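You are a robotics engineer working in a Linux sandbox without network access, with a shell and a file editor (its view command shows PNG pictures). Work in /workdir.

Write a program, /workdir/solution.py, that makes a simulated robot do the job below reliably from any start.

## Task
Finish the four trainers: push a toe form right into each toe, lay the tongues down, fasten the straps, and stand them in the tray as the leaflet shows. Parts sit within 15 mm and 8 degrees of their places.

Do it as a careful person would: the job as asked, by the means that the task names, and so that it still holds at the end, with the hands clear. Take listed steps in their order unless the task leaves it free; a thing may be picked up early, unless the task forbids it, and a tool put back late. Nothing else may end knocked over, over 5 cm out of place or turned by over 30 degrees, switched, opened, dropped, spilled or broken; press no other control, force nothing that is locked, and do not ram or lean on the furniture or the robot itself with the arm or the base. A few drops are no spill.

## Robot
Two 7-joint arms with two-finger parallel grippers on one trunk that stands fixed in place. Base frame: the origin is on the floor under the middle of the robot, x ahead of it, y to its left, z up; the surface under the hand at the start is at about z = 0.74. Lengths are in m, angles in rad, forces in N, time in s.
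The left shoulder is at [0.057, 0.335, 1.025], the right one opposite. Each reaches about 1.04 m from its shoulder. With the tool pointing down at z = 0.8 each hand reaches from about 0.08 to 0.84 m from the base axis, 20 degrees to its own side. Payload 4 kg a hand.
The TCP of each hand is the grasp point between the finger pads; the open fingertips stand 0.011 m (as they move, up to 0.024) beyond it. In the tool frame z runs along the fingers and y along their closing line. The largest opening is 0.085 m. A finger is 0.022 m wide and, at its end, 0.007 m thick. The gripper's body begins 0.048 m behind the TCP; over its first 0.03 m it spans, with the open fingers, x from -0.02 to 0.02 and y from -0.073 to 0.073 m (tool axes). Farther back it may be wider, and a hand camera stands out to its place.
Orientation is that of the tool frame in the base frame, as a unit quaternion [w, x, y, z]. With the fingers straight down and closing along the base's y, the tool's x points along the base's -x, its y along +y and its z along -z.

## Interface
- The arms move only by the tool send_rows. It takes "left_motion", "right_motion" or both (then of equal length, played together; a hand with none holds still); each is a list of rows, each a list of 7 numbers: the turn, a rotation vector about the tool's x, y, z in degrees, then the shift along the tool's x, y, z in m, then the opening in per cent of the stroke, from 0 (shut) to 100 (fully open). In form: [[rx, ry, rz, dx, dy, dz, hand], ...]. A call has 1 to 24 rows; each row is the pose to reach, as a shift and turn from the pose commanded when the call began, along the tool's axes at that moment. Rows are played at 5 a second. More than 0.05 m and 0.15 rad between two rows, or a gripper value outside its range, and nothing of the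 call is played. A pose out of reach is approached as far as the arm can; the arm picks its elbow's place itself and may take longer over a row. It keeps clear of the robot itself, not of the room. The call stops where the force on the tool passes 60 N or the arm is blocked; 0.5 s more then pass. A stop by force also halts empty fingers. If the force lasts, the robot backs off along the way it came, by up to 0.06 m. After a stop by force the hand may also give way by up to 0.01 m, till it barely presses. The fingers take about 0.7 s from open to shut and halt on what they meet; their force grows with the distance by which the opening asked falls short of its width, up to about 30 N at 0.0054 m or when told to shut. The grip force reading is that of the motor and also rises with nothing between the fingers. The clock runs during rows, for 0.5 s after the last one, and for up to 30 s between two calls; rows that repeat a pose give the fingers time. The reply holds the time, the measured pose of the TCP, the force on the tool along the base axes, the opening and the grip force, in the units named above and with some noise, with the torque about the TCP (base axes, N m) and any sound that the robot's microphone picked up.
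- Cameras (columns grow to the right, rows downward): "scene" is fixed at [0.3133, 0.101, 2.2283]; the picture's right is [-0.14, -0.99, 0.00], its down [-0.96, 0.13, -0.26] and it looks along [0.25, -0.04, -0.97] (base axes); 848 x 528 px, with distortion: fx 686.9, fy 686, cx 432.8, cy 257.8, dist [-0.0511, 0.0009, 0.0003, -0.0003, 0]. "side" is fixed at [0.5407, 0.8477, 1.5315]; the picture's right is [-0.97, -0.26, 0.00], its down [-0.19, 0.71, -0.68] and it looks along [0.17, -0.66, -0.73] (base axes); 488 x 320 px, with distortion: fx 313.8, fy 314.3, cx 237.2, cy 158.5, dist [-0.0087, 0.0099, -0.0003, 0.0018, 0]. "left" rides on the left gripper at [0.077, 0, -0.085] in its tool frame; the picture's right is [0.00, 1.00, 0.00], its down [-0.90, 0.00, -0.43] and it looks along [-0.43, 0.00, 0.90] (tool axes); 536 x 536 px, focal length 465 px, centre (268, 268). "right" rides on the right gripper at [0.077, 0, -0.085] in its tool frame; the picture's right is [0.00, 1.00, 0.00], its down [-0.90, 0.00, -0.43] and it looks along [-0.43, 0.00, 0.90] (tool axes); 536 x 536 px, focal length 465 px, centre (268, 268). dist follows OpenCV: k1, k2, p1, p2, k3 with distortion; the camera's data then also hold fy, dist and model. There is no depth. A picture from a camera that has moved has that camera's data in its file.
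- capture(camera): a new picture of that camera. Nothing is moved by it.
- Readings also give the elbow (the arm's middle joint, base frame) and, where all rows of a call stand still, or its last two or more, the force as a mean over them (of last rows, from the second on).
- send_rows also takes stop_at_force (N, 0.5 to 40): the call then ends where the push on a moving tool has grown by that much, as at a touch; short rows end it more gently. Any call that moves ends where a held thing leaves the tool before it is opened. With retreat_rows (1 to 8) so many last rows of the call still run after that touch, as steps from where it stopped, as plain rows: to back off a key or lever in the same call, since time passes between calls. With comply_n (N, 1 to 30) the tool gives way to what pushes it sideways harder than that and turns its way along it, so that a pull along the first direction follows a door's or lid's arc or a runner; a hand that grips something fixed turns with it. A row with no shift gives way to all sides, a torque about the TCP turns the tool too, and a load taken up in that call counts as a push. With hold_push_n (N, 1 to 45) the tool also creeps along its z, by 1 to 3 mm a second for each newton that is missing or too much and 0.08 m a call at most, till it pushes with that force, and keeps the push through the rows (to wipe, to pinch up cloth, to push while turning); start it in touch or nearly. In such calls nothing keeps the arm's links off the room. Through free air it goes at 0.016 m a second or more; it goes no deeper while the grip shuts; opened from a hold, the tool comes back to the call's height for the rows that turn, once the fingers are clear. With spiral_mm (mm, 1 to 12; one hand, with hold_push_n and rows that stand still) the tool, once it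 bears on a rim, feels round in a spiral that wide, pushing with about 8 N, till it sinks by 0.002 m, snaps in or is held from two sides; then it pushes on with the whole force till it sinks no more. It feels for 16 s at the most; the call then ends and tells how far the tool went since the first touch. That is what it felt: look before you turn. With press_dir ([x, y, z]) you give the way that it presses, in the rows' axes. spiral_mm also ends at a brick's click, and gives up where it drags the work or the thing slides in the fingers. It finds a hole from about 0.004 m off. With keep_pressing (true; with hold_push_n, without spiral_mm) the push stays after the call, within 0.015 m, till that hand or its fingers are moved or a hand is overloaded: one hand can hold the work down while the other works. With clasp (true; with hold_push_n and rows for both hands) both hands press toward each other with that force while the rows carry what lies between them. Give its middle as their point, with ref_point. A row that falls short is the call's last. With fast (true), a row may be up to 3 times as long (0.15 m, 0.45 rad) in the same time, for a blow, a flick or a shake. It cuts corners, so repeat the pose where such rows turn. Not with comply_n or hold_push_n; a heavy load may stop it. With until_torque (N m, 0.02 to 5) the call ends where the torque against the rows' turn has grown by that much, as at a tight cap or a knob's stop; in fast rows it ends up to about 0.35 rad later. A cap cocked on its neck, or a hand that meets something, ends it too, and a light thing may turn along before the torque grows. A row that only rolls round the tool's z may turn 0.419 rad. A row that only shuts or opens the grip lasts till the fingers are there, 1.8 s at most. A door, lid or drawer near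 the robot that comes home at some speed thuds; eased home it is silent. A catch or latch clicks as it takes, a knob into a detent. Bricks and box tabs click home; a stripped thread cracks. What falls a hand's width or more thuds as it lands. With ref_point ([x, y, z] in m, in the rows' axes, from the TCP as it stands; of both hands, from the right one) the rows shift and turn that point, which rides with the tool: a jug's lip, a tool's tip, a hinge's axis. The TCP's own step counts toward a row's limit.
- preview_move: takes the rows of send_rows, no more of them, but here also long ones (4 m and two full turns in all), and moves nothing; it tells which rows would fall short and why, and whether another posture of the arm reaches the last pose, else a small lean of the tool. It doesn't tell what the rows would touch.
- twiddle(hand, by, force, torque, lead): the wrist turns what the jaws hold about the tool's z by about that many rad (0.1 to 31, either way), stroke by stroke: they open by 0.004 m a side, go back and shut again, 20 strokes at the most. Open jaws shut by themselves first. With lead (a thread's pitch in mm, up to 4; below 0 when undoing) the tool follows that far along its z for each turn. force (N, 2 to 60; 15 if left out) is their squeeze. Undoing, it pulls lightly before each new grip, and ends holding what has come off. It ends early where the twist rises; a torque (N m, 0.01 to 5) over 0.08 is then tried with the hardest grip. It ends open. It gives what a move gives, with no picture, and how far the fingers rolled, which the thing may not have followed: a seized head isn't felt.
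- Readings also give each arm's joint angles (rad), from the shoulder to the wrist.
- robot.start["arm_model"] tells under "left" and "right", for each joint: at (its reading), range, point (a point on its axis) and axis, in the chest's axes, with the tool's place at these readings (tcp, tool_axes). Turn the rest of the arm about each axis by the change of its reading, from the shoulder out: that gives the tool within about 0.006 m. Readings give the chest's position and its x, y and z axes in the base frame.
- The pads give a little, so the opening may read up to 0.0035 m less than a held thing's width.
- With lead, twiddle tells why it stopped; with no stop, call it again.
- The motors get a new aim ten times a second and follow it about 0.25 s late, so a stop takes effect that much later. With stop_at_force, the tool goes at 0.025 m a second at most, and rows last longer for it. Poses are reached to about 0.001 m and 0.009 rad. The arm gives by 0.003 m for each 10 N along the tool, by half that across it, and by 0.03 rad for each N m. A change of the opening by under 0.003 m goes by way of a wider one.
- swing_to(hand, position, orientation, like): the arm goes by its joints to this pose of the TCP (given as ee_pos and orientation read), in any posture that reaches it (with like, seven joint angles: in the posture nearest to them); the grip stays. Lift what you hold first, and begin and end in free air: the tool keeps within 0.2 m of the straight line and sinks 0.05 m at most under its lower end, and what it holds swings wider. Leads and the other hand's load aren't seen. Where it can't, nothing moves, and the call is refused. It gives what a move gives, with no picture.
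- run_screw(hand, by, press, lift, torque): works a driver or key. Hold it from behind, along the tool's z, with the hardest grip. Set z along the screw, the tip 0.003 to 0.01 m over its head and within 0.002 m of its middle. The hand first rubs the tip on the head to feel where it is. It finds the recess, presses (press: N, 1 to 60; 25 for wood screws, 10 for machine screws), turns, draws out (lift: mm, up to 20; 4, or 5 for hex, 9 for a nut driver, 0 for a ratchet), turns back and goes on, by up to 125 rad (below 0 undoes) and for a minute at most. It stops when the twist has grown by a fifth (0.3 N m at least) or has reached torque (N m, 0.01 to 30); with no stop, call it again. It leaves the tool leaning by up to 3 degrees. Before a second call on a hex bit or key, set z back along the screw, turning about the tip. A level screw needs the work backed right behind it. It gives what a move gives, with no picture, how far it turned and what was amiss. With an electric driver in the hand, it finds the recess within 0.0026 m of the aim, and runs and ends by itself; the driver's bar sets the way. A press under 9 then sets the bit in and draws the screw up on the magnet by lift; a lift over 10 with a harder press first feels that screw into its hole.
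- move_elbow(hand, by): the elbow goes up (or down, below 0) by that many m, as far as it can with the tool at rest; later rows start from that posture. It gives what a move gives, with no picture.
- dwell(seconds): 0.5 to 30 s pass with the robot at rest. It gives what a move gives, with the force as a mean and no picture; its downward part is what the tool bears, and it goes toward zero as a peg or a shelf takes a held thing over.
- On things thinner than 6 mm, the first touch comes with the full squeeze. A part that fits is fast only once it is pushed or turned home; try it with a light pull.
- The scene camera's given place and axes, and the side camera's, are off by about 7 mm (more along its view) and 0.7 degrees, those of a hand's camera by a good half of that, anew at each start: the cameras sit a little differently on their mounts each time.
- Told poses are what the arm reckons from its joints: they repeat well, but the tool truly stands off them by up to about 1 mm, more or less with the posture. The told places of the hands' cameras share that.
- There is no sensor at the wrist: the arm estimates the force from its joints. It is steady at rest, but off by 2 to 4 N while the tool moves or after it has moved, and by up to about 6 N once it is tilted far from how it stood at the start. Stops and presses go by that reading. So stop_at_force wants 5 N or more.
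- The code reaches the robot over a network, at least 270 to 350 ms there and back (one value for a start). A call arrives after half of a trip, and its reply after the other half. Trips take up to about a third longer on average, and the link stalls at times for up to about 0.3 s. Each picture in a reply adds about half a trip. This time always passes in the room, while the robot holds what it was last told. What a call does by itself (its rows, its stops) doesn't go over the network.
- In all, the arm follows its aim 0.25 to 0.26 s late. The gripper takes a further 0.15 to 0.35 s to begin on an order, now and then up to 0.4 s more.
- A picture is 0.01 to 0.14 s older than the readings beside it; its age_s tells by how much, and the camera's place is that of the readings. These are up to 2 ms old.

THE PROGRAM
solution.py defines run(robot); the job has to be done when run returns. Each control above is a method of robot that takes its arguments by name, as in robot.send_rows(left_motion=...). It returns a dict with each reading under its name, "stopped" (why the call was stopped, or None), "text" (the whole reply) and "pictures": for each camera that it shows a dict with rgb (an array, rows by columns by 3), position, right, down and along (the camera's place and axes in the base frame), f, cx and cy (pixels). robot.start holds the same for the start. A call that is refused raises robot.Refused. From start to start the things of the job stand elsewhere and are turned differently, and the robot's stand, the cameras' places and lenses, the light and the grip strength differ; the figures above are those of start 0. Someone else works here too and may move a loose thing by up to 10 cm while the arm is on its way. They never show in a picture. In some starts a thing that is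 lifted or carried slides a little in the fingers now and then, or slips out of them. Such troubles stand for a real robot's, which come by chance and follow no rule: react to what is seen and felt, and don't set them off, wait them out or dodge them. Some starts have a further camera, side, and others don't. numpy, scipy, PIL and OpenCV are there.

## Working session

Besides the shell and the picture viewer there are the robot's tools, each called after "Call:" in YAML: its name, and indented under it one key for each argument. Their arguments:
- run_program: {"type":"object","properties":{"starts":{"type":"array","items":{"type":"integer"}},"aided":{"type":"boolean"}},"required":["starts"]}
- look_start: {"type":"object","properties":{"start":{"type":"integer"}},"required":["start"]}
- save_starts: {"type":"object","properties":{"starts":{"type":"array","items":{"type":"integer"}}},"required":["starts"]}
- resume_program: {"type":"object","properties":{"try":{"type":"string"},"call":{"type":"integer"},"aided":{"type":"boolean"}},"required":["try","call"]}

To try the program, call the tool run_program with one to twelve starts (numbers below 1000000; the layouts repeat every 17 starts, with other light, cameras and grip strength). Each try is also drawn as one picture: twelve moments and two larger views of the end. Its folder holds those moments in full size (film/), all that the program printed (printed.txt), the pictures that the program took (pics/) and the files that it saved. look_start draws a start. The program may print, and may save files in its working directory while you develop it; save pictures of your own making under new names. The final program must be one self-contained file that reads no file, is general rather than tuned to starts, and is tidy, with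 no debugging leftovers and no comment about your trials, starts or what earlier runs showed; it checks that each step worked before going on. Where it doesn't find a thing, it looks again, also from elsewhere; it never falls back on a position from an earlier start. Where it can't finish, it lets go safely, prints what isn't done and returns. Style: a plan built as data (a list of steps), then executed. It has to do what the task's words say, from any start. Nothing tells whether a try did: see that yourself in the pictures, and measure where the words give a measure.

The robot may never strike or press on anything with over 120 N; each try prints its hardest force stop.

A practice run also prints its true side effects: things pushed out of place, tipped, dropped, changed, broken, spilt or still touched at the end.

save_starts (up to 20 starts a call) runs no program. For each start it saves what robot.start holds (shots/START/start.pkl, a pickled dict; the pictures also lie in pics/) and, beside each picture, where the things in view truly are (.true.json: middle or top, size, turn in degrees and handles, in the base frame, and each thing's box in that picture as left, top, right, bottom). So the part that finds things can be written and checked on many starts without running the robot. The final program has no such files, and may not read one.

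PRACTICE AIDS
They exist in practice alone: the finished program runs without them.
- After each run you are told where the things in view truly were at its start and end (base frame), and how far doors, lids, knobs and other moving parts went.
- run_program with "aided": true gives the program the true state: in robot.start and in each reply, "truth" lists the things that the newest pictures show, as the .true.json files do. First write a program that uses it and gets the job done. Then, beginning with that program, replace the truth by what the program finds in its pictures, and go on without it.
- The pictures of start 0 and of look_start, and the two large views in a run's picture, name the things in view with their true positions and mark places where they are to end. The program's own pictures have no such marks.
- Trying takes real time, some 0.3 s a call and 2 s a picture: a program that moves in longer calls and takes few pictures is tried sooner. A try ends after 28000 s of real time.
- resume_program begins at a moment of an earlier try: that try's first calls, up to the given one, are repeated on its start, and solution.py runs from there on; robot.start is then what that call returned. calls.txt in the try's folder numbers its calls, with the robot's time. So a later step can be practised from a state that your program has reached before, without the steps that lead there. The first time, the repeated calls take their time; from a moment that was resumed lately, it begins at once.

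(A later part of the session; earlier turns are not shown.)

```bash
cd /workdir && cat src/3_*.py
```

```text
# ------------------------------------------------------------------------------------ vision

CAMERA_MOUNT = pose((0.077, 0, -0.085), turn("y", -25.5) @ turn("z", 90))
TABLE_TINT = np.float32([0.62, 1.0, 0.78])

# For each kind of patch in a thing's outline: how well each class of pixel speaks for it.
PATCHES = {
    "around": {},
    "leather": {"white": 1, "grey": 0.2, "blue": 0.5, "green": 0.5, "table": -1, "dark": -1},
    "blue": {"blue": 2, "table": -1, "dark": -1},
    "green": {"green": 2, "table": -0.5, "dark": -1},
    "lining": {"white": 0.5, "grey": 0.5, "table": -0.5, "dark": -0.3},
    "black": {"dark": 1, "white": -1, "grey": -1, "table": -1, "blue": -1, "green": -1},
    "sticker": {"white": 2, "grey": 2, "dark": -2},
    "tongue": {"white": 0.8, "grey": 0.4, "blue": 0.8, "green": 0.8, "table": -0.5},
    "strap": {"white": 0.5, "grey": 0.1, "table": -0.5, "dark": -0.5},
    "plain": {"white": 1, "grey": 1, "table": -1, "dark": -1},
}
PATCH_CODES = {name: code for code, name in enumerate(PATCHES, 1)}


@lru_cache(maxsize=None)
def shoe_patches(colour, side, tongue_down, strapped):
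    rear, front = strap_edges(side, strapped)
    parts = [("leather", np.vstack([ring(SOLE, 3), ring(SOLE, 27), ring(UPPER, 45)]), "hull"),
             ("leather", np.vstack([ring(UPPER, 45), ring(COLLAR)]), "hull"),
             (colour, ring(TOE_MESH), "outline"),
             ("lining", ring(OPENING), "outline"),
             ("black", ring(INSOLE, 24), "lining"),
             ("sticker", disc(-60, 24, 10), "black"),
             ("tongue", tongue_outline(tongue_down), "hull")]
    parts += [("strap", np.vstack([rear[i:i + 2], front[i:i + 2]]), "hull")
              for i in range(len(rear) - 1)]
    toe_inward = level(0, 0, 1.15 * side)
    return [(kind, carry(toe_inward, points), manner) for kind, points, manner in parts]


def patches(thing):
    """How a thing looks: (kind, points, how it is drawn or what it shows through), in order."""
    if isinstance(thing, Shoe):
        return shoe_patches(thing.colour, thing.side, thing.tongue_down, thing.strapped)
    if isinstance(thing, Form):
        shell = np.vstack(FORM_ARCHES)
        return [("around", shell * (1.2, 1.35, 1), "hull"), ("black", shell, "hull"),
                ("sticker", disc(-31, 37.5, 8), "outline")]
    if isinstance(thing, Tray):
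        body = np.vstack([rectangle(*TRAY_HALF, TRAY_HEIGHT), rectangle(*(TRAY_HALF - 0.003), 0)])
        return [("around", body * (1.1, 1.06, 1), "hull"), ("plain", body, "hull")]
    return [("plain", np.vstack(thing.edges), "hull")]


def classify(rgb):
    """Soft classes of the pixels; the table's own green serves to even out light and cast."""
    image = cv2.GaussianBlur(rgb.astype(np.float32), (0, 0), 1.0) + 8
    red, green, blue = np.log(image).transpose(2, 0, 1)
    cloth = (2 * green - red - blue > 0.55) & (green - blue > 0.15) & (image[..., 1] > 70)
    reference = np.median(image[cloth], 0) if cloth.mean() > 0.01 else 150 * TABLE_TINT
    image *= TABLE_TINT / reference
    red, green, blue = np.log(image).transpose(2, 0, 1)
    over_red, over_blue = green - red, green - blue
    cloth = (cloth & (image[..., 1] > 0.6) & (over_blue > 0.17)).astype(np.float32)
    light = ((cv2.blur(cloth * image[..., 1], (201, 201)) + 0.02)
             / (cv2.blur(cloth, (201, 201)) + 0.02))
    bright = image[..., 1] / light
    speckle = cv2.getStructuringElement(cv2.MORPH_ELLIPSE, (7, 7))
    dark = ramp(cv2.morphologyEx(bright, cv2.MORPH_OPEN, speckle), 0.62, 0.44)
    tinted = ramp(over_red, 0.17, 0.33) * (1 - dark)
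    table = tinted * ramp(over_blue - 0.25 * over_red, -0.02, 0.05)
    mesh = ramp(over_blue, -0.10, -0.20) * (1 - dark - tinted)
    plain = 1 - dark - tinted - mesh
    white = plain * ramp(bright, 1.0, 1.35)
    return {"dark": dark, "table": table, "green": tinted - table, "blue": mesh,
            "white": white, "grey": plain - white,
            "dyed": ramp(np.abs(np.maximum(green, blue) - red), 0.2, 0.35)}, bright


def tool_of(shot):
    told = pose(shot["position"], np.column_stack([shot[k] for k in ("right", "down", "along")]))
    return told @ inverse(CAMERA_MOUNT)


def sight_pads(shots):
    """Points on the edges of the open pads (tool frame) and the directions in which they show."""
    tip, half = finger_reach(FULL_GAP), FULL_GAP / 2
    edges = [((-0.007, half, tip), (0.007, half, tip), -1),
             ((-0.011, half, tip - 0.005), (-0.011, half, tip - 0.028), -1),
             ((0.011, half + 0.0013, tip - 0.005), (0.011, half + 0.0013, tip - 0.022), 1)]
    spots = np.vstack([np.linspace(a, b, 16) * (1, s, 1) for a, b, _ in edges for s in (1, -1)])
    brighter = np.repeat([way * s for _, _, way in edges for s in (1, -1)], 16)
    greys = [np.log(shot["rgb"].astype(np.float32).mean(2) + 8) for shot in shots]
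    focus, centre = shots[0]["f"], np.array([shots[0]["cx"], shots[0]["cy"]]) - 0.5

    def directions(changes):
        seen = carry(inverse(CAMERA_MOUNT), spots) - changes[:, None, :3]
        roll = changes[:, None, 3:] / 0.06 * (1, -1)
        return (seen[..., :2] + roll * seen[..., 1::-1]) / seen[..., 2:]

    best = np.zeros(4)
    for step, count, rolls, blur in ((0.0012, 15, 0, 3), (0.0004, 4, 4, 1.5), (0.0001, 4, 4, 1)):
        slope = np.median([np.gradient(cv2.GaussianBlur(grey, (0, 0), blur), axis=1) * blur
                           for grey in greys], 0)
        span = range(-count, count + 1)
        grid = best + step * np.array(list(itertools.product(span, span, span,
                                                             range(-rolls, rolls + 1))))
        slopes = cv2.remap(slope, np.float32(directions(grid) * focus + centre), None,
                           cv2.INTER_LINEAR)
        best = grid[np.tanh(4 * brighter * slopes).mean(1).argmax()]
    return spots, directions(best[None])[0]


def matched_rays(shots):
    """For each pair of pictures: both tool poses and the rays to the features that they share."""
    sift, matcher = cv2.SIFT_create(contrastThreshold=0.02), cv2.BFMatcher()
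    marked = []
    for shot in shots:
        marks, traits = sift.detectAndCompute(cv2.cvtColor(shot["rgb"], cv2.COLOR_RGB2GRAY), None)
        if len(marks) > 10:
            plane = (np.array([m.pt for m in marks]) + 0.25 - (shot["cx"], shot["cy"])) / shot["f"]
            marked.append((tool_of(shot), np.column_stack([plane, np.ones(len(marks))]), traits))
    pairs = []
    for (tool_a, rays_a, traits_a), (tool_b, rays_b, traits_b) in itertools.combinations(marked, 2):
        sure = [(first.queryIdx, first.trainIdx)
                for first, second in matcher.knnMatch(traits_a, traits_b, k=2)
                if first.distance < 0.7 * second.distance]
        if len(sure) > 10 and math.dist(tool_a[:3, 3], tool_b[:3, 3]) > 0.05:
            in_a, in_b = np.array(sure).T
            pairs.append((tool_a, tool_b, rays_a[in_a], rays_b[in_b]))
    return pairs


def calibrate_mount(shots):
    """The camera's true pose on the hand: the pads show where they are and shared rays meet."""
    spots, shown = sight_pads(shots)
    pairs, focus = matched_rays(shots), shots[0]["f"]

    def mount(change):
        return CAMERA_MOUNT @ pose(change[:3], Rotation.from_rotvec(change[3:]).as_matrix())

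    def misfit(change):
        seen = carry(inverse(mount(change)), spots)
        errors = [focus * (seen[:, :2] / seen[:, 2:] - shown).ravel(), change[3:] / 0.02]
        for tool_a, tool_b, rays_a, rays_b in pairs:
            link = inverse(tool_a @ mount(change)) @ tool_b @ mount(change)
            normals = np.cross(link[:3, 3], rays_b @ link[:3, :3].T)
            errors.append(focus * (normals * rays_a).sum(1) / np.linalg.norm(normals, axis=1))
        return np.concatenate(errors)

    change = np.zeros(6)
    for tolerance in (8.0, 2.0, 0.6):
        change = least_squares(misfit, change, loss="cauchy", f_scale=tolerance, x_scale=0.005).x
    return mount(change)


class Picture:
    """A hand camera's picture, with the parts that the hand itself hides masked."""

    def __init__(self, shot, mount, gap):
        self.tool = tool_of(shot)
        self.camera = self.tool @ mount
        self.focus, self.centre = shot["f"], np.array([shot["cx"], shot["cy"]]) - 0.5
        self.classes, self.bright = classify(shot["rgb"])
        self.size = self.bright.shape
        hidden = np.zeros(self.size, np.uint8)
        for box, side in itertools.product(corners(hand_boxes(gap)[:4]), (1, -1)):
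            self.fill(hidden, carry(self.tool, box * (1, side, 1)), 1)
        self.free = cv2.dilate(hidden, np.ones((13, 13))) == 0
        self.evidence = np.stack([np.zeros(self.size, np.float32)] + [
            sum((weight * self.classes[name] for name, weight in weights.items()),
                np.zeros(self.size, np.float32)) for weights in PATCHES.values()])

    def project(self, points):
        seen = carry(inverse(self.camera), points)
        return seen[..., :2] / np.maximum(seen[..., 2:], 0.02) * self.focus + self.centre

    def ground(self, pixel, height):
        """Where a pixel's ray is at that height over the table."""
        ray = self.camera[:3, :3] @ np.r_[(pixel - self.centre) / self.focus, 1]
        return self.camera[:3, 3] + ray * (TABLE_Z + height - self.camera[2, 3]) / min(ray[2], -0.05)

    def sample(self, image, points):
        """The image at a grid of points, and which of them are in plain view."""
        u, v = np.float32(self.project(points)).transpose(2, 0, 1)
        return (cv2.remap(image, u, v, cv2.INTER_LINEAR),
                cv2.remap(np.float32(self.free), u, v, cv2.INTER_LINEAR) > 0.99)

    def fill(self, canvas, points, code, hull=True):
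        outline = np.int32(np.round(self.project(points) * 16))
        cv2.fillPoly(canvas, [cv2.convexHull(outline) if hull else outline], code, shift=4)

    def draw(self, thing):
        canvas = np.zeros(self.size, np.uint8)
        for kind, points, manner in patches(thing):
            points = carry(thing.pose, points)
            if manner in PATCH_CODES:
                layer = np.zeros_like(canvas)
                self.fill(layer, points, PATCH_CODES[manner])
                canvas[(layer == canvas) & (layer > 0)] = PATCH_CODES[kind]
            else:
                self.fill(canvas, points, PATCH_CODES[kind], manner == "hull")
        return canvas

    def besides(self, things):
        """Mask of what is hidden neither by the hand nor by these things."""
        covered = np.zeros(self.size, np.uint8)
        for thing in things:
            covered |= self.draw(thing) > PATCH_CODES["around"]
        return self.free & (cv2.dilate(covered, np.ones((5, 5))) == 0)

    def score(self, thing, mask):
        canvas = (self.draw(thing) * mask).ravel()
        pixels = np.flatnonzero(canvas)
        return float(self.evidence.reshape(len(self.evidence), -1)[canvas[pixels], pixels].sum())

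    def share(self, canvas, kind, *names):
        """The part of a drawn patch that is of the named classes; None where it is not in view."""
        patch = canvas == PATCH_CODES[kind]
        if patch.sum() < 40:
            return None
        return float(sum(self.classes[name][patch].mean() for name in names))

    def in_view(self, thing, mask):
        u, v = np.float32(self.project(thing.cloud()[None, ::5])).transpose(2, 0, 1)
        return float(cv2.remap(np.float32(mask), u, v, cv2.INTER_NEAREST).mean())

    def blobs(self, image, mask, height, least_area):
        """Middles of the blobs of a class that cover at least that area, largest first."""
        solid = cv2.morphologyEx(np.uint8((image > 0.5) & mask), cv2.MORPH_OPEN, np.ones((7, 7)))
        _, _, stats, middles = cv2.connectedComponentsWithStats(solid)
        found = []
        for pixels, middle in zip(stats[1:, cv2.CC_STAT_AREA], middles[1:]):
            place = self.ground(middle, height)
            area = pixels * (carry(inverse(self.camera), place)[2] / self.focus) ** 2
            if area > least_area:
                found.append((area, place))
        return [place for _, place in sorted(found, key=lambda entry: -entry[0])]


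def likeness(thing, picture, mask):
    """From 0 to 1: how well the least convincing visible patch of a thing matches."""
    if isinstance(thing, Shoe):
        tests = [(thing.colour, thing.colour), ("black", "dark"),
                 ("leather", "white", "grey", thing.colour)]
    elif isinstance(thing, Form):
        tests = [("black", "dark"), ("around", "table", "grey", "white")]
    else:
        tests = [("plain", "white", "grey"), ("around", "table", "dark")]
    canvas = picture.draw(thing) * mask
    shares = [picture.share(canvas, *test) for test in tests]
    return min((share for share in shares if share is not None), default=0.0)


def slide_on_table(x, y, swing):
    return level(x, y, math.degrees(swing))


def fit(thing, views, first=0.008, last=0.0004, change=slide_on_table):
    """Move a copy of a thing till it best explains the views (picture, mask); with its score."""
    lever = 0.6 * np.abs(thing.surface).max()
    moves = [np.array(move) * sign for sign in (1, -1)
             for move in ((1, 0, 0), (0, 1, 0), (0, 0, 1), (0, 0.7, 0.7), (0, 0.7, -0.7))]

    def score(candidate):
        return sum(picture.score(candidate, mask) for picture, mask in views)

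    best, step = score(thing), first
    for _ in range(60):
        before = best
        for x, y, swing in np.array(moves) * step:
            candidate = replace(thing, pose=thing.pose @ change(x, y, swing / lever))
            value = score(candidate)
            if value > best:
                best, thing = value, candidate
        if best == before:
            step /= 2
            if step < last:
                break
    return best, thing


def best_fit(guesses, views, keep=2, first=0.008):
    guesses = sorted(guesses, key=lambda guess: -sum(p.score(guess, mask) for p, mask in views))
    rough = [fit(guess, views, first, 0.002) for guess in guesses[:keep]]
    return fit(max(rough, key=lambda entry: entry[0])[1], views, 0.001)[1]


def poses_around(place, offset, turns, z=TABLE_Z):
    """Poses of every heading that put a thing's point (offset, 0) at a place."""
    return [level(*place[:2], yaw, z) @ pose((-offset, 0, 0)) for yaw in turns]


def find_shoes(picture, kinds, others=()):
    """Upright shoes in a picture, each a copy of that one of the kinds which it resembles most."""
    found = []
    for colour in sorted({kind.colour for kind in kinds}):
        for toe in picture.blobs(picture.classes[colour], picture.besides(others), 0.052, 0.0008):
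            mask = picture.besides([*others, *found])
            guesses = [replace(kind, pose=frame) for kind in kinds if kind.colour == colour
                       for frame in poses_around(toe, 0.081, range(0, 360, 12))]
            shoe = best_fit(guesses, [(picture, mask)], keep=3)
            if picture.in_view(shoe, mask) > 0.55 and likeness(shoe, picture, mask) > 0.6:
                found.append(shoe)
    return found


def find_forms(picture, tray, others=()):
    found = []
    for middle in picture.blobs(picture.classes["dark"], picture.besides(others), 0.02, 0.002):
        floor = TABLE_Z + (TRAY_FLOOR if tray and tray.holds(middle) else 0)
        for _ in range(2):
            mask = picture.besides([*others, *found])
            guesses = [Form(frame) for frame in poses_around(middle, 0, range(0, 360, 20), floor)]
            form = best_fit(guesses, [(picture, mask)], keep=3, first=0.016)
            form = best_fit([form, Form(form.pose @ level(0, 0, 180))], [(picture, mask)])
            if picture.in_view(form, mask) < 0.6 or likeness(form, picture, mask) < 0.72:
                break
            found.append(form)
    return found


def plain_blobs(views, height, least_area):
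    return [middle for picture, mask in views for middle in picture.blobs(
        picture.classes["grey"] + picture.classes["white"], mask, height, least_area)]


def find_tray(pictures, others):
    views = [(picture, picture.besides(others)) for picture in pictures]
    guesses = [Tray(frame) for middle in plain_blobs(views, TRAY_HEIGHT, 0.02)
               for frame in poses_around(middle, 0, range(-90, 90, 15))]
    guesses = [guess for guess in guesses if any(p.in_view(guess, p.free) > 0.6 for p in pictures)]
    if guesses:
        tray = best_fit(guesses, views, keep=3, first=0.032)
        if any(picture.in_view(tray, picture.free) > 0.6 and likeness(tray, picture, mask) > 0.75
               for picture, mask in views):
            return tray
    return None


def find_leaflet(pictures, table, others):
    views = [(picture, picture.besides(others)) for picture in pictures]
    guesses = [Leaflet(frame) for middle in plain_blobs(views, 0.055, 0.015)
               if table.right < middle[1] < table.left and middle[0] > table.front
               for frame in poses_around(middle, 0.04, (-15, 0, 15))]
    return best_fit(guesses, views, first=0.032) if guesses else None


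@dataclass
class Table:
    front: float
    right: float
    left: float

    def bears(self, points):
        x, y = points[:, 0], points[:, 1]
        return x.min() > self.front + 0.01 and y.min() > self.right and y.max() < self.left


def find_table(pictures):
    """The table's edges: where its green ends, seen from above, with a drop in brightness."""
    step = 0.002
    xs, ys = np.arange(0.3, 1.05, step), np.arange(-1.0, 1.0, step)
    grid = np.stack(np.meshgrid(xs, ys, TABLE_Z, indexing="ij"), -1)[:, :, 0]
    layers = [picture.sample(picture.classes["table"] * np.minimum(picture.bright, 1) ** 2, grid)
              for picture in pictures]
    cloth = np.max([values * seen for values, seen in layers], 0)

    def span(profile, places):
        inside = np.flatnonzero(profile > 0.65)
        if not len(inside):
            raise Setback("the table is not in view")
        return places[inside[0]], places[inside[-1]]

    return Table(span(np.percentile(cloth, 92, axis=1), xs)[0],
                 *span(np.percentile(cloth, 85, axis=0), ys))


def label_contrast(picture, tray):
    """How much brighter the middle of the tray's heel wall is than the rest; None if unseen."""
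    ys, zs = np.arange(-0.09, 0.091, 0.003), np.arange(0.003, 0.018, 0.001)
    wall = np.stack(np.meshgrid(0.002 - TRAY_HALF[0], ys, zs, indexing="ij"), -1)[0]
    values, seen = picture.sample(picture.bright, carry(tray.pose, wall))
    if seen.mean() < 0.95:
        return None
    columns = values.mean(1)
    return float(np.median(columns[np.abs(ys) < 0.04]) / np.median(columns[np.abs(ys) > 0.052]))




def find_disc(picture, frame, places, radius):
    """Of the places (mm), the one most like a light disc on black, and how like from 0 to 1."""
    places = mm(*places)
    light = np.float32(ramp(picture.bright, 0.35, 0.6))
    inside, outside = (picture.sample(light, carry(frame, places[:, None] + disc(0, 0, size)))[0]
                       for size in (0.8 * radius, 1.3 * radius))
    contrast = inside.mean(1) - outside[:, 2:-1].mean(1)
    return 1000 * places[contrast.argmax()], contrast.max()


def form_shortfall(picture, shoe):
    """By how many mm the sticker of a shoe's form is short of its place; None in an empty shoe."""
    sticker, contrast = find_disc(picture, shoe.pose,
                                  itertools.product(range(-42, 25), range(-12, 13), [61.5]), 8)
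    if contrast > 0.55:
        return 19 - sticker[0]
    insole_label = itertools.product(range(-67, -53), range(-6, 7), [24])
    return None if find_disc(picture, shoe.pose, insole_label, 9.8)[1] > 0.8 else math.inf


def closures(picture, shoe):
    """Whether a shoe's tongue lies down and its strap runs across it, as seen from above."""
    def share(name, *lines):
        return picture.sample(picture.classes[name],
                              carry(shoe.pose, skin(*lines, spacing=0.002))[None])[0].mean()

    tongue = share("dyed", *(mm((x, -15, z), (x, 15, z)) for x, z in ((-13, 93), (-23, 99))))
    strap = share("white", *(mm(*((x, shoe.side * y, z) for y, z in STRAP_SHUT[2:6]))
                             for x in (-3, 7)))
    return bool(tongue > 0.4), bool(tongue > 0.4 and strap > 0.8)
```

```bash
cd /workdir && cat src/4_*.py src/5_*.py
```

```text
# -------------------------------------------------------------------------------------- arms

class Arm:
    """Kinematics of one arm. Joint angles are in radians, a row for each of several postures."""

    def __init__(self, start, side):
        model = start["arm_model"][side]
        chest = pose(start["chest position"], np.array(start["chest axes"]).T)
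        self.at, (self.low, self.high) = np.array(model["at"]), np.array(model["range"]).T
        self.points = carry(chest, model["point"])
        self.axes = np.array(model["axis"]) @ chest[:3, :3].T
        self.axes /= np.linalg.norm(self.axes, axis=1, keepdims=True)
        self.tool = chest @ pose(model["tcp"], np.array(model["tool_axes"]).T)
        self.screws = np.zeros((7, 4, 4))
        self.screws[:, :3, :3] = np.cross(np.eye(3), self.axes[:, None])
        self.screws[:, :3, 3] = np.cross(self.points, self.axes)
        (self.upright,), (joints,), (axes,) = self.forward(np.zeros((1, 7)))
        self.senses = np.sign(axes[range(7), [2, 1, 2, 1, 2, 1, 2]])
        self.shoulder = np.r_[joints[0, :2], joints[1, 2]]
        self.upper, self.fore, self.wrist = np.diff([*joints[[1, 3, 5], 2], self.upright[2, 3]])
        self.reach = self.upper + self.fore - 0.007

    def forward(self, angles):
        change = (angles - self.at)[..., None, None]
        links = (np.eye(4) + np.sin(change) * self.screws
                 + (1 - np.cos(change)) * (self.screws @ self.screws))
        frames = np.stack(list(itertools.accumulate(links.swapaxes(0, 1), np.matmul)), 1)
        joints = (frames[..., :3, :3] @ self.points[..., None])[..., 0] + frames[..., :3, 3]
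        axes = (frames[..., :3, :3] @ self.axes[..., None])[..., 0]
        return frames[:, -1] @ self.tool, joints, axes

    def toward(self, angles, goal, rounds):
        """Least change of the joints that brings the tool to a pose, and what is still amiss."""
        for _ in range(rounds):
            tool, joints, axes = self.forward(angles)
            error = np.hstack([goal[:3, 3] - tool[:, :3, 3],
                               0.15 * np.cross(tool[:, :3, :3], goal[None, :3, :3], axis=1).sum(2)])
            slopes = np.dstack([np.cross(axes, tool[:, None, :3, 3] - joints), 0.3 * axes])
            gram = slopes.swapaxes(1, 2) @ slopes + 5e-5 * np.eye(6)
            change = (slopes @ np.linalg.solve(gram, error[..., None]))[..., 0]
            change /= np.maximum(1, np.abs(change).max(1, keepdims=True) / 0.2)
            angles = np.clip(angles + change, self.low, self.high)
        return angles, np.linalg.norm(error, axis=1)

    def wrist_offset(self, tool):
        return tool[:3, 3] - self.wrist * tool[:3, 2] - self.shoulder

    def reaches(self, tool):
        return 0.30 < np.linalg.norm(self.wrist_offset(tool)) <= self.reach

    def drawn_in(self, tool, spare=0.002):
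        """The pose, moved level toward the shoulder if it is out of reach."""
        offset = self.wrist_offset(tool)
        most = math.sqrt(max((self.reach - spare) ** 2 - offset[2] ** 2, 0))
        return shifted(tool, *offset[:2] * min(0, most / np.linalg.norm(offset[:2]) - 1))

    def bearing(self, place):
        return math.degrees(math.atan2(place[1] - self.shoulder[1], place[0] - self.shoulder[0]))

    def postures(self, tool):
        """Postures for a pose, with the elbow swung to several places and the wrist either way."""
        offset = self.wrist_offset(tool)
        distance = np.linalg.norm(offset)
        ahead = offset / distance
        aside = np.cross((0, 0, 1), ahead) / np.linalg.norm(ahead[:2])
        along = (self.upper ** 2 - self.fore ** 2 + distance ** 2) / (2 * distance)
        out = math.sqrt(max(self.upper ** 2 - along ** 2, 1e-4))

        def point_at(frame, direction, sign=None):
            x, y, z = frame.T @ direction
            sign = sign or math.copysign(1, x)
            twist, bend = math.atan2(sign * y, sign * x), sign * math.atan2(math.hypot(x, y), z)
            return [twist, bend], frame @ Rotation.from_euler("ZY", (twist, bend)).as_matrix()

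        seeds = []
        for swing, sign in itertools.product(np.radians([0, 12, -12, 25, -25, 45, -45]), (1, -1)):
            elbow = along * ahead + out * (math.cos(swing) * np.cross(ahead, aside)
                                           + math.sin(swing) * aside)
            shoulder_angles, frame = point_at(np.eye(3), elbow)
            elbow_angles, frame = point_at(frame, offset - elbow, 1)
            wrist_angles, frame = point_at(frame, tool[:3, 2], sign)
            spin = math.radians(heading(frame.T @ tool[:3, :3] @ self.upright[:3, :3].T))
            seeds.append(self.senses * (shoulder_angles + elbow_angles + wrist_angles + [spin]))
        angles, error = self.toward(np.clip(seeds, self.low, self.high), tool, 8)
        return angles[error < 0.0005]

    def follow(self, angles, path):
        """Joint angles (posture, step, joint) along a path, for the postures that can keep to it."""
        trail, worst = [angles], np.zeros(len(angles))
        for goal in path:
            angles, error = self.toward(angles, goal, 3)
            trail.append(angles)
            worst = np.maximum(worst, error)
        return np.stack(trail, 1)[worst < 0.001]


class Hand:
    """One arm with its gripper and camera, as the robot's controls drive them."""

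    def __init__(self, robot, side):
        self.robot, self.side, self.arm = robot, side, Arm(robot.start, side)
        self.mount = CAMERA_MOUNT
        self.rest = pose(self.arm.shoulder + (0.38, 0, 0.07), aim(pitch=10))
        self.load = None  # the held thing, posed in the tool frame
        self.read(robot.start)
        self.asked_pose, self.asked_gap = self.pose, self.gap

    def read(self, reply):
        w, x, y, z = reply[f"{self.side}_orientation"]
        self.pose = pose(reply[f"{self.side}_ee_pos"], Rotation.from_quat((x, y, z, w)).as_matrix())
        self.gap = float(np.clip(reply[f"{self.side}_finger_gap"], 0, FULL_GAP))
        self.angles = np.array(reply[f"{self.side}_joint angles"])

    def move(self, goals, step=0.03, touch=None):
        """Go through the poses. False if the tool was stopped, as by a touch of that force."""
        path = subdivided(self.asked_pose, goals, step, min(7.5, 600 * step))
        options = {"stop_at_force": touch} if touch else {}
        for first in range(0, len(path), 24):
            part = path[first:first + 24]
            rows = [np.r_[Rotation.from_matrix(change[:3, :3]).as_rotvec(degrees=True),
                          change[:3, 3], 100 * self.asked_gap / FULL_GAP].tolist()
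                    for change in inverse(self.asked_pose) @ np.array(part)]
            reply = self.robot.send_rows(**{f"{self.side}_motion": rows}, **options)
            self.read(reply)
            if reply["stopped"] or "out of reach" in reply["text"]:
                self.asked_pose = self.pose
                if reply["stopped"] or math.dist(self.pose[:3, 3], part[-1][:3, 3]) > 0.003:
                    return False
            else:
                self.asked_pose = part[-1]
        return True

    def must_move(self, goals, step=0.03, touch=None):
        if not self.move(goals, step, touch):
            raise Setback(f"the {self.side} hand was stopped on its way")

    def set_gap(self, gap):
        gap = min(gap, FULL_GAP)
        if abs(gap - self.asked_gap) > 0.001:
            self.asked_gap = gap
            self.move([self.asked_pose] * 3)

    def swing(self, goal, posture):
        x, y, z, w = Rotation.from_matrix(goal[:3, :3]).as_quat().tolist()
        try:
            reply = self.robot.swing_to(hand=self.side, position=goal[:3, 3].tolist(),
                                        orientation=[w, x, y, z], like=posture.tolist())
        except self.robot.Refused:
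            return False
        self.read(reply)
        self.asked_pose = self.pose if reply["stopped"] else goal
        return not reply["stopped"]

    def capture(self):
        return self.robot.capture(camera=self.side)["pictures"][self.side]

    def picture(self):
        return Picture(self.capture(), self.mount, self.gap)

    def held(self):
        """The held thing where it is now, in a list that is empty if there is none."""
        return [replace(self.load, pose=self.pose @ self.load.pose)] if self.load else []


# ---------------------------------------------------------------------------------- planning

SAFE_Z = TABLE_Z + 0.215
WALL_GAP = 0.012  # beyond the table's sides everything counts as wall
LEAST_ROOM = 0.002
AMPLE_ROOM = 0.012
STRAP_GIVE = mm(0, 0, 0, 4, 0, 0)  # the hand's sides may brush the strap of the shoe they work on


@dataclass
class Leg:
    goals: list
    gap: float
    work: Thing = None  # what the fingers, but not the rest of the hand, may touch
    load: Thing = None  # what is carried clear of everything, posed in the tool frame


@dataclass
class Motion:
    cost: float
    hand: Hand
    legs: list
    purpose: object = None
    entry: np.ndarray = None
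    posture: np.ndarray = None


@lru_cache(maxsize=None)
def hand_shape(gap):
    boxes = hand_boxes(gap)
    outline = corners(boxes).reshape(-1, 3)
    return np.float32(boxes), np.vstack([outline, outline * (1, -1, 1)])


def distance_to_boxes(tools, boxes, cloud):
    local = np.float32((cloud - tools[:, None, :3, 3]) @ tools[:, :3, :3]).reshape(-1, 3)
    local[:, 1] = np.abs(local[:, 1])
    low, high = boxes[:, ::2], boxes[:, 1::2]
    near = local[np.all((local > low.min(0) - AMPLE_ROOM) & (local < high.max(0) + AMPLE_ROOM), 1)]
    outside = np.maximum(0, np.maximum(low - near[:, None], near[:, None] - high))
    return math.sqrt((outside ** 2).sum(2).min(initial=AMPLE_ROOM ** 2))


class Planner:
    """Chooses among motions, given the things that they have to keep clear of."""

    def __init__(self, table, things):
        self.right, self.left = table.right - WALL_GAP, table.left + WALL_GAP
        self.cloud = np.vstack([np.zeros((1, 3))] + [thing.cloud() for thing in things])
        self.tree = cKDTree(self.cloud)

    def wall_room(self, points):
        return min(points[..., 1].min() - self.right, self.left - points[..., 1].max())

    def room_for(self, points):
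        nearest = self.tree.query(points.reshape(-1, 3), distance_upper_bound=0.02)[0].min()
        return min(nearest - 0.003, self.wall_room(points), AMPLE_ROOM)

    def room(self, tools, leg):
        tools = np.array(tools)
        boxes, outline = hand_shape(leg.gap)

        def swept(points):
            return points @ tools[:, :3, :3].swapaxes(1, 2) + tools[:, None, :3, 3]

        points = swept(outline)
        low, high = points.min((0, 1)) - AMPLE_ROOM, points.max((0, 1)) + AMPLE_ROOM
        if points[..., 2].min() < TABLE_Z + 0.001 or self.wall_room(points) < LEAST_ROOM:
            return 0
        if leg.work and distance_to_boxes(tools, boxes[3:] - STRAP_GIVE, leg.work.cloud()) == 0:
            return 0
        near = self.cloud[np.all((self.cloud > low) & (self.cloud < high), 1)]
        room = min(self.wall_room(points), distance_to_boxes(tools, boxes, near))
        if leg.load and room >= LEAST_ROOM:
            room = min(room, self.room_for(swept(leg.load.cloud()[::2])))
        return room

    def raised(self, hand, tool, leg):
        """The pose, lifted over everything on the table and kept well off the walls."""
        points = carry(tool, np.vstack([hand_shape(leg.gap)[1]]
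                                       + ([leg.load.cloud()] if leg.load else [])))
        aside = (max(0, self.right + 0.03 - points[:, 1].min())
                 + min(0, self.left - 0.03 - points[:, 1].max()))
        rise = max(0, SAFE_Z - points[:, 2].min())
        return hand.arm.drawn_in(shifted(tool, 0, aside, rise), 0.012)

    def strain(self, arm, trails):
        """How unwelcome each trail of joint angles is; infinite where the arm would not fit."""
        joints = arm.forward(trails.reshape(-1, 7))[1].reshape(*trails.shape, 3)
        ys = joints[:, :, [3, 5], 1]
        wall = np.minimum(ys - self.right, self.left - ys).min((1, 2)) - 0.058
        slack = np.minimum(trails - arm.low, arm.high - trails).min(1)
        fastest = np.abs(np.diff(trails, axis=1)).max((1, 2), initial=0)
        cost = (4 * (np.maximum(0, 0.45 - slack) ** 2).sum(1) + 3 * ramp(wall, 0.04, 0) ** 2
                + 10 * np.maximum(0, fastest - 0.25)
                + (trails ** 2).mean(1) @ (0.03, 0, 0.1, 0, 0.15, 0, 0.03))
        fits = (wall > 0) & (slack.min(1) > 0.06) & (joints[:, :, 3, 2].min(1) > SAFE_Z + 0.05)
        return np.where(fits, cost, np.inf)

    def posture_for(self, hand, entry, path):
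        """The best posture in which to begin a path, with its cost."""
        trails = hand.arm.follow(hand.arm.postures(entry), path)
        if not len(trails):
            return math.inf, None
        costs = self.strain(hand.arm, trails)
        choice = (costs + 0.02 * ((trails[:, 0] - hand.angles) ** 2).sum(1)).argmin()
        return costs[choice], trails[choice, 0]

    def swing_is_clear(self, hand, posture):
        trail = np.linspace(hand.angles, posture, 16)[1:]
        return (self.room(hand.arm.forward(trail)[0], Leg([], hand.gap, load=hand.load)) > 0
                and np.isfinite(self.strain(hand.arm, trail[None, 2:])[0]))

    def rough_cost(self, motion):
        """The cost as far as the given poses alone tell it."""
        arm = motion.hand.arm
        if not all(arm.reaches(goal) for leg in motion.legs for goal in leg.goals):
            return math.inf
        return motion.cost + self.crowding((leg.goals, leg) for leg in motion.legs)

    def crowding(self, stretches):
        least = AMPLE_ROOM
        for tools, leg in stretches:
            least = min(least, self.room(tools, leg))
            if least < LEAST_ROOM:
                return math.inf
        return 3 * ramp(least, AMPLE_ROOM, LEAST_ROOM) ** 2

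    def complete(self, motion):
        """The motion with its way in from above, a last leg back up, its posture and full cost."""
        hand, first, last = motion.hand, motion.legs[0], motion.legs[-1]
        entry = self.raised(hand, first.goals[0], first)
        legs = motion.legs + [replace(last, goals=[self.raised(hand, last.goals[-1], last)])]
        starts = [entry] + [leg.goals[-1] for leg in legs]
        cost = motion.cost + self.crowding((subdivided(start, leg.goals, 0.012, 5), leg)
                                           for start, leg in zip(starts, legs))
        if math.isinf(cost):
            return replace(motion, cost=cost)
        path = subdivided(entry, [goal for leg in legs for goal in leg.goals], 0.03)
        strain, posture = self.posture_for(hand, entry, path)
        return replace(motion, cost=cost + strain, legs=legs, entry=entry, posture=posture)

    def ranked(self, motions):
        """The feasible motions, roughly the cheapest first; each is worked out only when due."""
        queue = [(motion.cost, number, 0, motion) for number, motion in enumerate(motions)]
        heapq.heapify(queue)
        while queue:
            cost, number, stage, motion = heapq.heappop(queue)
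            if stage == 2:
                yield motion
                continue
            if stage == 0:
                cost = self.rough_cost(motion)
            else:
                motion = self.complete(motion)
                cost = motion.cost - 0.3
            if math.isfinite(cost):
                heapq.heappush(queue, (cost, number, stage + 1, motion))

    def best(self, motions):
        return next(self.ranked(motions), None)
```

```bash
cd /workdir && cat src/6_*.py src/7_*.py
```

```text
# --------------------------------------------------------------------- families of motions

@dataclass
class Grip:
    cost: float
    tool: np.ndarray  # in the thing's frame
    opening: float
    width: float


def fingertips(place, rotation, gap=0.0):
    """The tool pose that has its fingertips at a place given in millimetres."""
    return pose(mm(*place) - finger_reach(gap) * rotation[:, 2], rotation)


def low_grip(cost, x, rotation, opening, width):
    """A grip across a form at x, with the lower fingertip just above what the form lies on."""
    tool = fingertips((x, 0, 0), rotation, width)
    lowest = min(carry(tool, corners(hand_boxes(gap)[0:1])[0] * (1, side, 1))[:, 2].min()
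                 for gap in (opening, width) for side in (1, -1))
    return Grip(cost, shifted(tool, z=0.0025 - lowest), opening, width)


def waist_grip(cost, x, pitch, roll=0, spin=0):
    """A form's sides are parallel only round its middle; the pads' lowest corners go to x."""
    ahead = 11 * math.cos(math.radians(pitch)) * np.sign(pitch)
    return low_grip(cost, x + ahead, aim(0, pitch, roll, spin), 0.074, WAIST)


# A form goes into a shoe's opening held from behind, and under the vamp held by its tail.
LEAD_GRIPS = [waist_grip(abs(pitch - 50) / 15, -3, pitch) for pitch in (40, 45, 50, 55)]
NOMINAL_HOLD = Form(inverse(LEAD_GRIPS[2].tool))
TAIL_GRIP = low_grip(0, -40, aim(pitch=45), 0.065, 0.037)
CARRY_GRIPS = [waist_grip((roll / 7) ** 2 + (pitch / 45) ** 2 + abs(x - 2) / 20, x, pitch, roll, spin)
               for x in (2, -4, 11) for pitch in range(-60, 61, 10) for spin in (0, 180)
               for roll in (0, 5, -5, 9, -9)]
SHOE_GRIPS = [Grip(((pitch - 5) / 20) ** 2, fingertips((-32, 0, 53), aim(0, pitch, 0, spin), 0.085),
                   0.085, 0.073)
              for pitch in range(-35, 36, 5) for spin in (0, 180)]
COLLAR_GRIPS = [Grip(2 + (pitch / 25) ** 2,
                     fingertips((-52, 25 * side, 64), aim(10 * side, pitch, 0, spin), 0.008),
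                     0.028, 0.008)
                for side in (1, -1) for pitch in range(-30, 41, 10) for spin in (0, 180)]


def motion(cost, hand, legs, purpose=None):
    """A candidate motion; it costs more the farther the camera is turned round to the robot."""
    tool = legs[0].goals[-1]
    twist = wrapped(heading(tool) - hand.arm.bearing(tool[:3, 3]))
    return Motion(cost + (twist / 150) ** 2, hand, legs, purpose)


def over(hand, tool, height):
    return hand.arm.drawn_in(shifted(tool, z=height))


def looks(hand, spot, height, table):
    """Camera poses that show a spot from that height over the table, steeply if possible."""
    for slant, yaw in itertools.product((8, 16, 24, 32, 40), (0, hand.arm.bearing(spot))):
        rotation = aim(yaw, 25.5 + slant)
        back = turn("z", yaw)[:, 0] * (TABLE_Z + height - spot[2]) * math.tan(math.radians(slant))
        x, y = spot[:2] - back[:2]
        if hand.load:
            y -= math.copysign(0.36 * (height - 0.05), y)
        camera = (x, np.clip(y, table.right + 0.1, table.left - 0.1), TABLE_Z + height)
        tool = pose(camera - rotation @ CAMERA_MOUNT[:3, 3], rotation)
        leg = Leg([tool], hand.gap if hand.load else FULL_GAP, load=hand.load)
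        yield Motion(slant / 10 + abs(yaw) / 60, hand, [leg])


def label_looks(hand, tray, distance):
    spot = carry(tray.pose, (-TRAY_HALF[0], 0, 0.01))
    for slant, yaw in itertools.product((35, 28), (0, 20, -20, 35, -35)):
        rotation = aim(heading(tray.pose) + yaw, slant + 14)
        camera = spot - aim(heading(tray.pose) + yaw, slant)[:, 2] * (distance + 0.1)
        tool = pose(camera - rotation @ CAMERA_MOUNT[:3, 3], rotation)
        yield Motion((35 - slant) / 10 + abs(yaw) / 40, hand, [Leg([tool], FULL_GAP)])


def picks(hand, form, grips):
    for grip in grips:
        tool = form.pose @ grip.tool
        if hand.arm.reaches(tool):
            load = replace(form, pose=inverse(grip.tool))
            yield motion(grip.cost, hand, [Leg([over(hand, tool, 0.05)], grip.opening, form),
                                           Leg([tool], grip.opening, form),
                                           Leg([over(hand, tool, 0.05)], grip.width),
                                           Leg([over(hand, tool, 0.08)], grip.width, load=load)],
                         grip)


def set_downs(hand, load, spots):
    for cost, spot in spots:
        tool = spot @ inverse(load.pose)
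        yield motion(cost, hand, [Leg([over(hand, tool, 0.035)], WAIST, load=load),
                                  Leg([tool], WAIST),
                                  Leg([tool, over(hand, tool, 0.05)], WAIST + 0.014)], spot)


def slides(form):
    """How a form can be pushed about: (spot and direction of the push, the poses it passes)."""
    rim = [(-57, 0, 0), (51, 0, 180)] + [
        (x, side * y, -side * way) for side in (1, -1) for x, y, way in
        ((-54, 13, 50), (-44, 18, 75), (-28, 22, 85), (0, 26, 90), (28, 23, 100), (38, 19, 115),
         (45, 12, 135))]
    for (x, y, way), count in itertools.product(rim, (2, 4, 6, 8)):
        push = turn("z", way)[:, 0]
        swing = (x * push[1] - y * push[0]) / FORM_SPREAD ** 2
        advance = 10 / (1 + (FORM_SPREAD * swing) ** 2)
        stride = level(*mm(*push[:2]) * advance, math.degrees(swing * advance))
        yield level(*mm(x, y), way), list(itertools.accumulate([form.pose] + [stride] * count,
                                                               np.matmul))


def nudges(hand, spot, trail):
    """Shut fingers push at a spot on a form, so that it passes through the trail of poses."""
    bearing = hand.arm.bearing(trail[0][:3, 3])
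    push = (trail[0] @ spot)[:3, 0]
    for pitch, yaw in itertools.product((14, 20, 26, 32, 38, 45, 54), (0, 20, -20, 40, -40)):
        rotation = aim(bearing + yaw, pitch)
        height = 4 + 11 * math.sin(math.radians(pitch))
        bulk = np.abs(push @ rotation) @ (11, 7, 0)

        def at(frame, standoff):
            return fingertips(1000 * carry(frame @ spot, mm(-bulk - standoff, 0, height)), rotation)

        begin, end = at(trail[0], 8), at(trail[-1], 8)
        if push @ rotation[:, 2] > -0.1 and hand.arm.reaches(end):
            yield motion(len(trail) / 10 + (pitch / 50) ** 2 + abs(yaw) / 80, hand,
                         [Leg([over(hand, begin, 0.05)], 0), Leg([begin], 0),
                          Leg([at(frame, 0) for frame in trail], 0),
                          Leg([end, over(hand, end, 0.05)], 0)], trail[-1])


def insertions(hand, shoe, load):
    """Stand a form in the opening, where the collars hold it, and lead it on by its tail."""
    def nose_at(x, z, dip):
        return shoe.pose @ pose(mm(x, 0, z), turn("y", dip)) @ pose(mm(-57.5, 0, 0))

    for cost, dip in ((0, 58), (1, 56)):
        standing = [nose_at((86 - z) / math.tan(math.radians(dip)) - 28, z, dip)
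                    for z in (135, 105, 37)]
        *hover, down = (form @ inverse(load.pose) for form in standing)
        inward = [nose_at(*point) @ TAIL_GRIP.tool
                  for point in ((6, 27, dip - 1), (18, 26, 46), (32, 25, 36), (38, 25, 33))]
        yield motion(cost, hand, [Leg(hover, WAIST, shoe, load), Leg([down], WAIST, shoe),
                                  Leg([standing[-1] @ TAIL_GRIP.tool], TAIL_GRIP.opening, shoe),
                                  Leg(inward, TAIL_GRIP.width, shoe),
                                  Leg([inward[-1] @ pose((0, 0, -0.05))], 0.046, shoe)])


def strokes(hand, shoe, after, cost, lead, stroke, leave):
    """Shut fingers come in, work on a shoe and leave; points are (x, y, z, rotation)."""
    def leg(points, work):
        return Leg([shoe.pose @ fingertips(point[:3], point[3]) for point in points], 0, work)

    return motion(cost, hand, [leg(lead, shoe), leg(stroke, after), leg(leave, after)])


def form_pushes(hand, shoe):
    """The stroke runs on past the toe's depth, since the shoe gives way a little."""
    for pitch in (0, 6, -6, 12):
        lean = aim(pitch=pitch)
        yield strokes(hand, shoe, shoe, abs(pitch) / 6, [(-78, 0, 122, lean)],
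                      [(-78, 0, 70, lean), (-76, 0, 55, lean), (-60, 0, 50, lean), (2, 0, 50, lean)],
                      [(-15, 0, 52, lean), (-25, 0, 125, lean)])


def tongue_strokes(hand, shoe):
    for pitch, roll in itertools.product((10, 0, 20, 30), (0, 12, -12)):
        lean = aim(0, pitch, roll)
        path = [(62, 128), (35, 128), (15, 124), (0, 118), (-10, 112), (-14, 106), (-14, 100)]
        yield strokes(hand, shoe, replace(shoe, tongue_down=True),
                      abs(pitch - 10) / 10 + abs(roll) / 8, [(62, 0, 165, lean)],
                      [(x, 0, z, lean) for x, z in path], [(-8, 0, 150, lean)])


def strap_strokes(hand, shoe):
    for pitch, roll in itertools.product((5, -5, 15, 25), (0, 12, 24, 34, -12)):
        def at(y, z, share):
            return 5, shoe.side * y, z, aim(0, pitch, shoe.side * roll * share)

        outside = 100 - max(roll, 0) / 4
        path = [(outside, 157, 1), (75, 148, 0.8), (55, 135, 0.5), (40, 122, 0.2), (28, 112, 0),
                (20, 105, 0), (18, 100, 0), (18, 87, 0)]
        yield strokes(hand, shoe, replace(shoe, strapped=True),
                      abs(pitch - 5) / 10 + abs(roll) / 20, [at(outside, 195, 1)],
                      [at(*point) for point in path], [at(18, 140, 0)])


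def shoe_moves(hand, shoe, goal, grips, heights):
    """Grip a shoe, take it at one of the heights to a goal, turning either way, and let go."""
    shortest = wrapped(heading(goal) - heading(shoe.pose))
    swings = [shortest] + ([shortest - math.copysign(360, shortest)] if abs(shortest) > 100 else [])
    for grip, height, swing in itertools.product(grips, heights, swings):
        begin, end = shoe.pose @ grip.tool, goal @ grip.tool
        if not (hand.arm.reaches(begin) and hand.arm.reaches(end)):
            continue
        shares = np.linspace(0, 1, 2 + int(abs(swing) / 20))
        way = [hand.arm.drawn_in(level(*(shoe.pose + share * (goal - shoe.pose))[:2, 3],
                                       heading(shoe.pose) + share * swing, TABLE_Z + height)
                                 @ grip.tool) for share in shares]
        clear = min(height, 0.035)
        load = replace(shoe, pose=inverse(grip.tool))
        yield motion(grip.cost + 10 * height + abs(swing) / 360, hand,
                     [Leg([over(hand, begin, 0.06)], grip.opening, shoe),
                      Leg([begin], grip.opening, shoe),
                      Leg([shifted(begin, z=clear), way[0]], grip.width),
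                      Leg(way[1:], grip.width, load=load),
                      Leg([shifted(end, z=clear), end], grip.width),
                      Leg([end, over(hand, end, 0.06)], grip.opening, replace(shoe, pose=goal))],
                     (grip, goal))


# ------------------------------------------------------------------- what is on the table

# The leaflet's order of the bays, from the left as seen from the heel side.
BAY_ORDER = [("blue", -1), ("blue", 1), ("green", -1), ("green", 1)]
LEAST_LIKENESS = {Shoe: 0.62, Form: 0.70, Tray: 0.72}


class Bench:
    """Where the things are believed to be. Forms that are in a shoe or a hand are not listed."""

    def __init__(self):
        self.table = self.tray = self.leaflet = None
        self.shoes, self.forms = [], []
        self.missing = set()  # things that were not where they were last seen

    def things(self, *but):
        return [thing for thing in (*self.shoes, *self.forms, self.tray, self.leaflet)
                if thing and thing not in but and thing not in self.missing]

    def loose(self, *but):
        return self.things(self.tray, self.leaflet, *but)

    def planner(self, *but):
        return Planner(self.table, self.things(*but))

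    def discover(self, pictures):
        """Add what these pictures show and is not known yet. True once everything is found."""
        self.table = find_table(pictures)
        for picture in pictures:
            known = {(shoe.colour, shoe.side) for shoe in self.shoes}
            for shoe in find_shoes(picture, [Shoe(None, *kind) for kind in BAY_ORDER], self.shoes):
                if (shoe.colour, shoe.side) not in known:
                    known.add((shoe.colour, shoe.side))
                    self.shoes.append(shoe)
        self.tray = self.tray or find_tray(pictures, self.shoes)
        for picture in pictures:
            self.forms += [form for form in find_forms(picture, self.tray, self.loose())
                           if self.table.bears(form.pose[None, :2, 3])]
        if self.tray:
            self.leaflet = find_leaflet(pictures, self.table, self.things(self.leaflet))
        return len(self.shoes) == len(BAY_ORDER) <= len(self.forms) and bool(self.tray)

    def track(self, picture, held):
        """Bring the things that a picture shows up to date, and return them."""
        seen = []
        for thing in (*self.loose(), self.tray):
            mask = picture.besides(self.loose(thing) + held)
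            if picture.in_view(thing, picture.free if thing is self.tray else mask) < 0.6:
                continue
            fitted = fit(thing, [(picture, mask)], 0.032 if thing is self.tray else 0.004)[1]
            if likeness(fitted, picture, mask) > LEAST_LIKENESS[type(thing)]:
                thing.pose = fitted.pose
                self.missing.discard(thing)
                seen.append(thing)
            else:
                self.missing.add(thing)
        return seen + self.rediscover(picture, held)

    def rediscover(self, picture, held):
        seen = []
        for thing in filter(self.missing.__contains__, (*self.shoes, *self.forms, self.tray)):
            others = self.loose() + held
            if isinstance(thing, Shoe):
                found = find_shoes(picture, [thing], others)
            elif isinstance(thing, Form):
                found = find_forms(picture, self.tray, others)
            else:
                found = list(filter(None, [find_tray([picture], others)]))
                found += [Tray(tray.pose @ level(0, 0, 180)) for tray in found]
            if found:
                thing.pose = min(found, key=lambda new: np.dot(apart(new.pose, thing.pose),
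                                                               (1, 0.001))).pose
                self.missing.discard(thing)
                seen.append(thing)
        return seen
```

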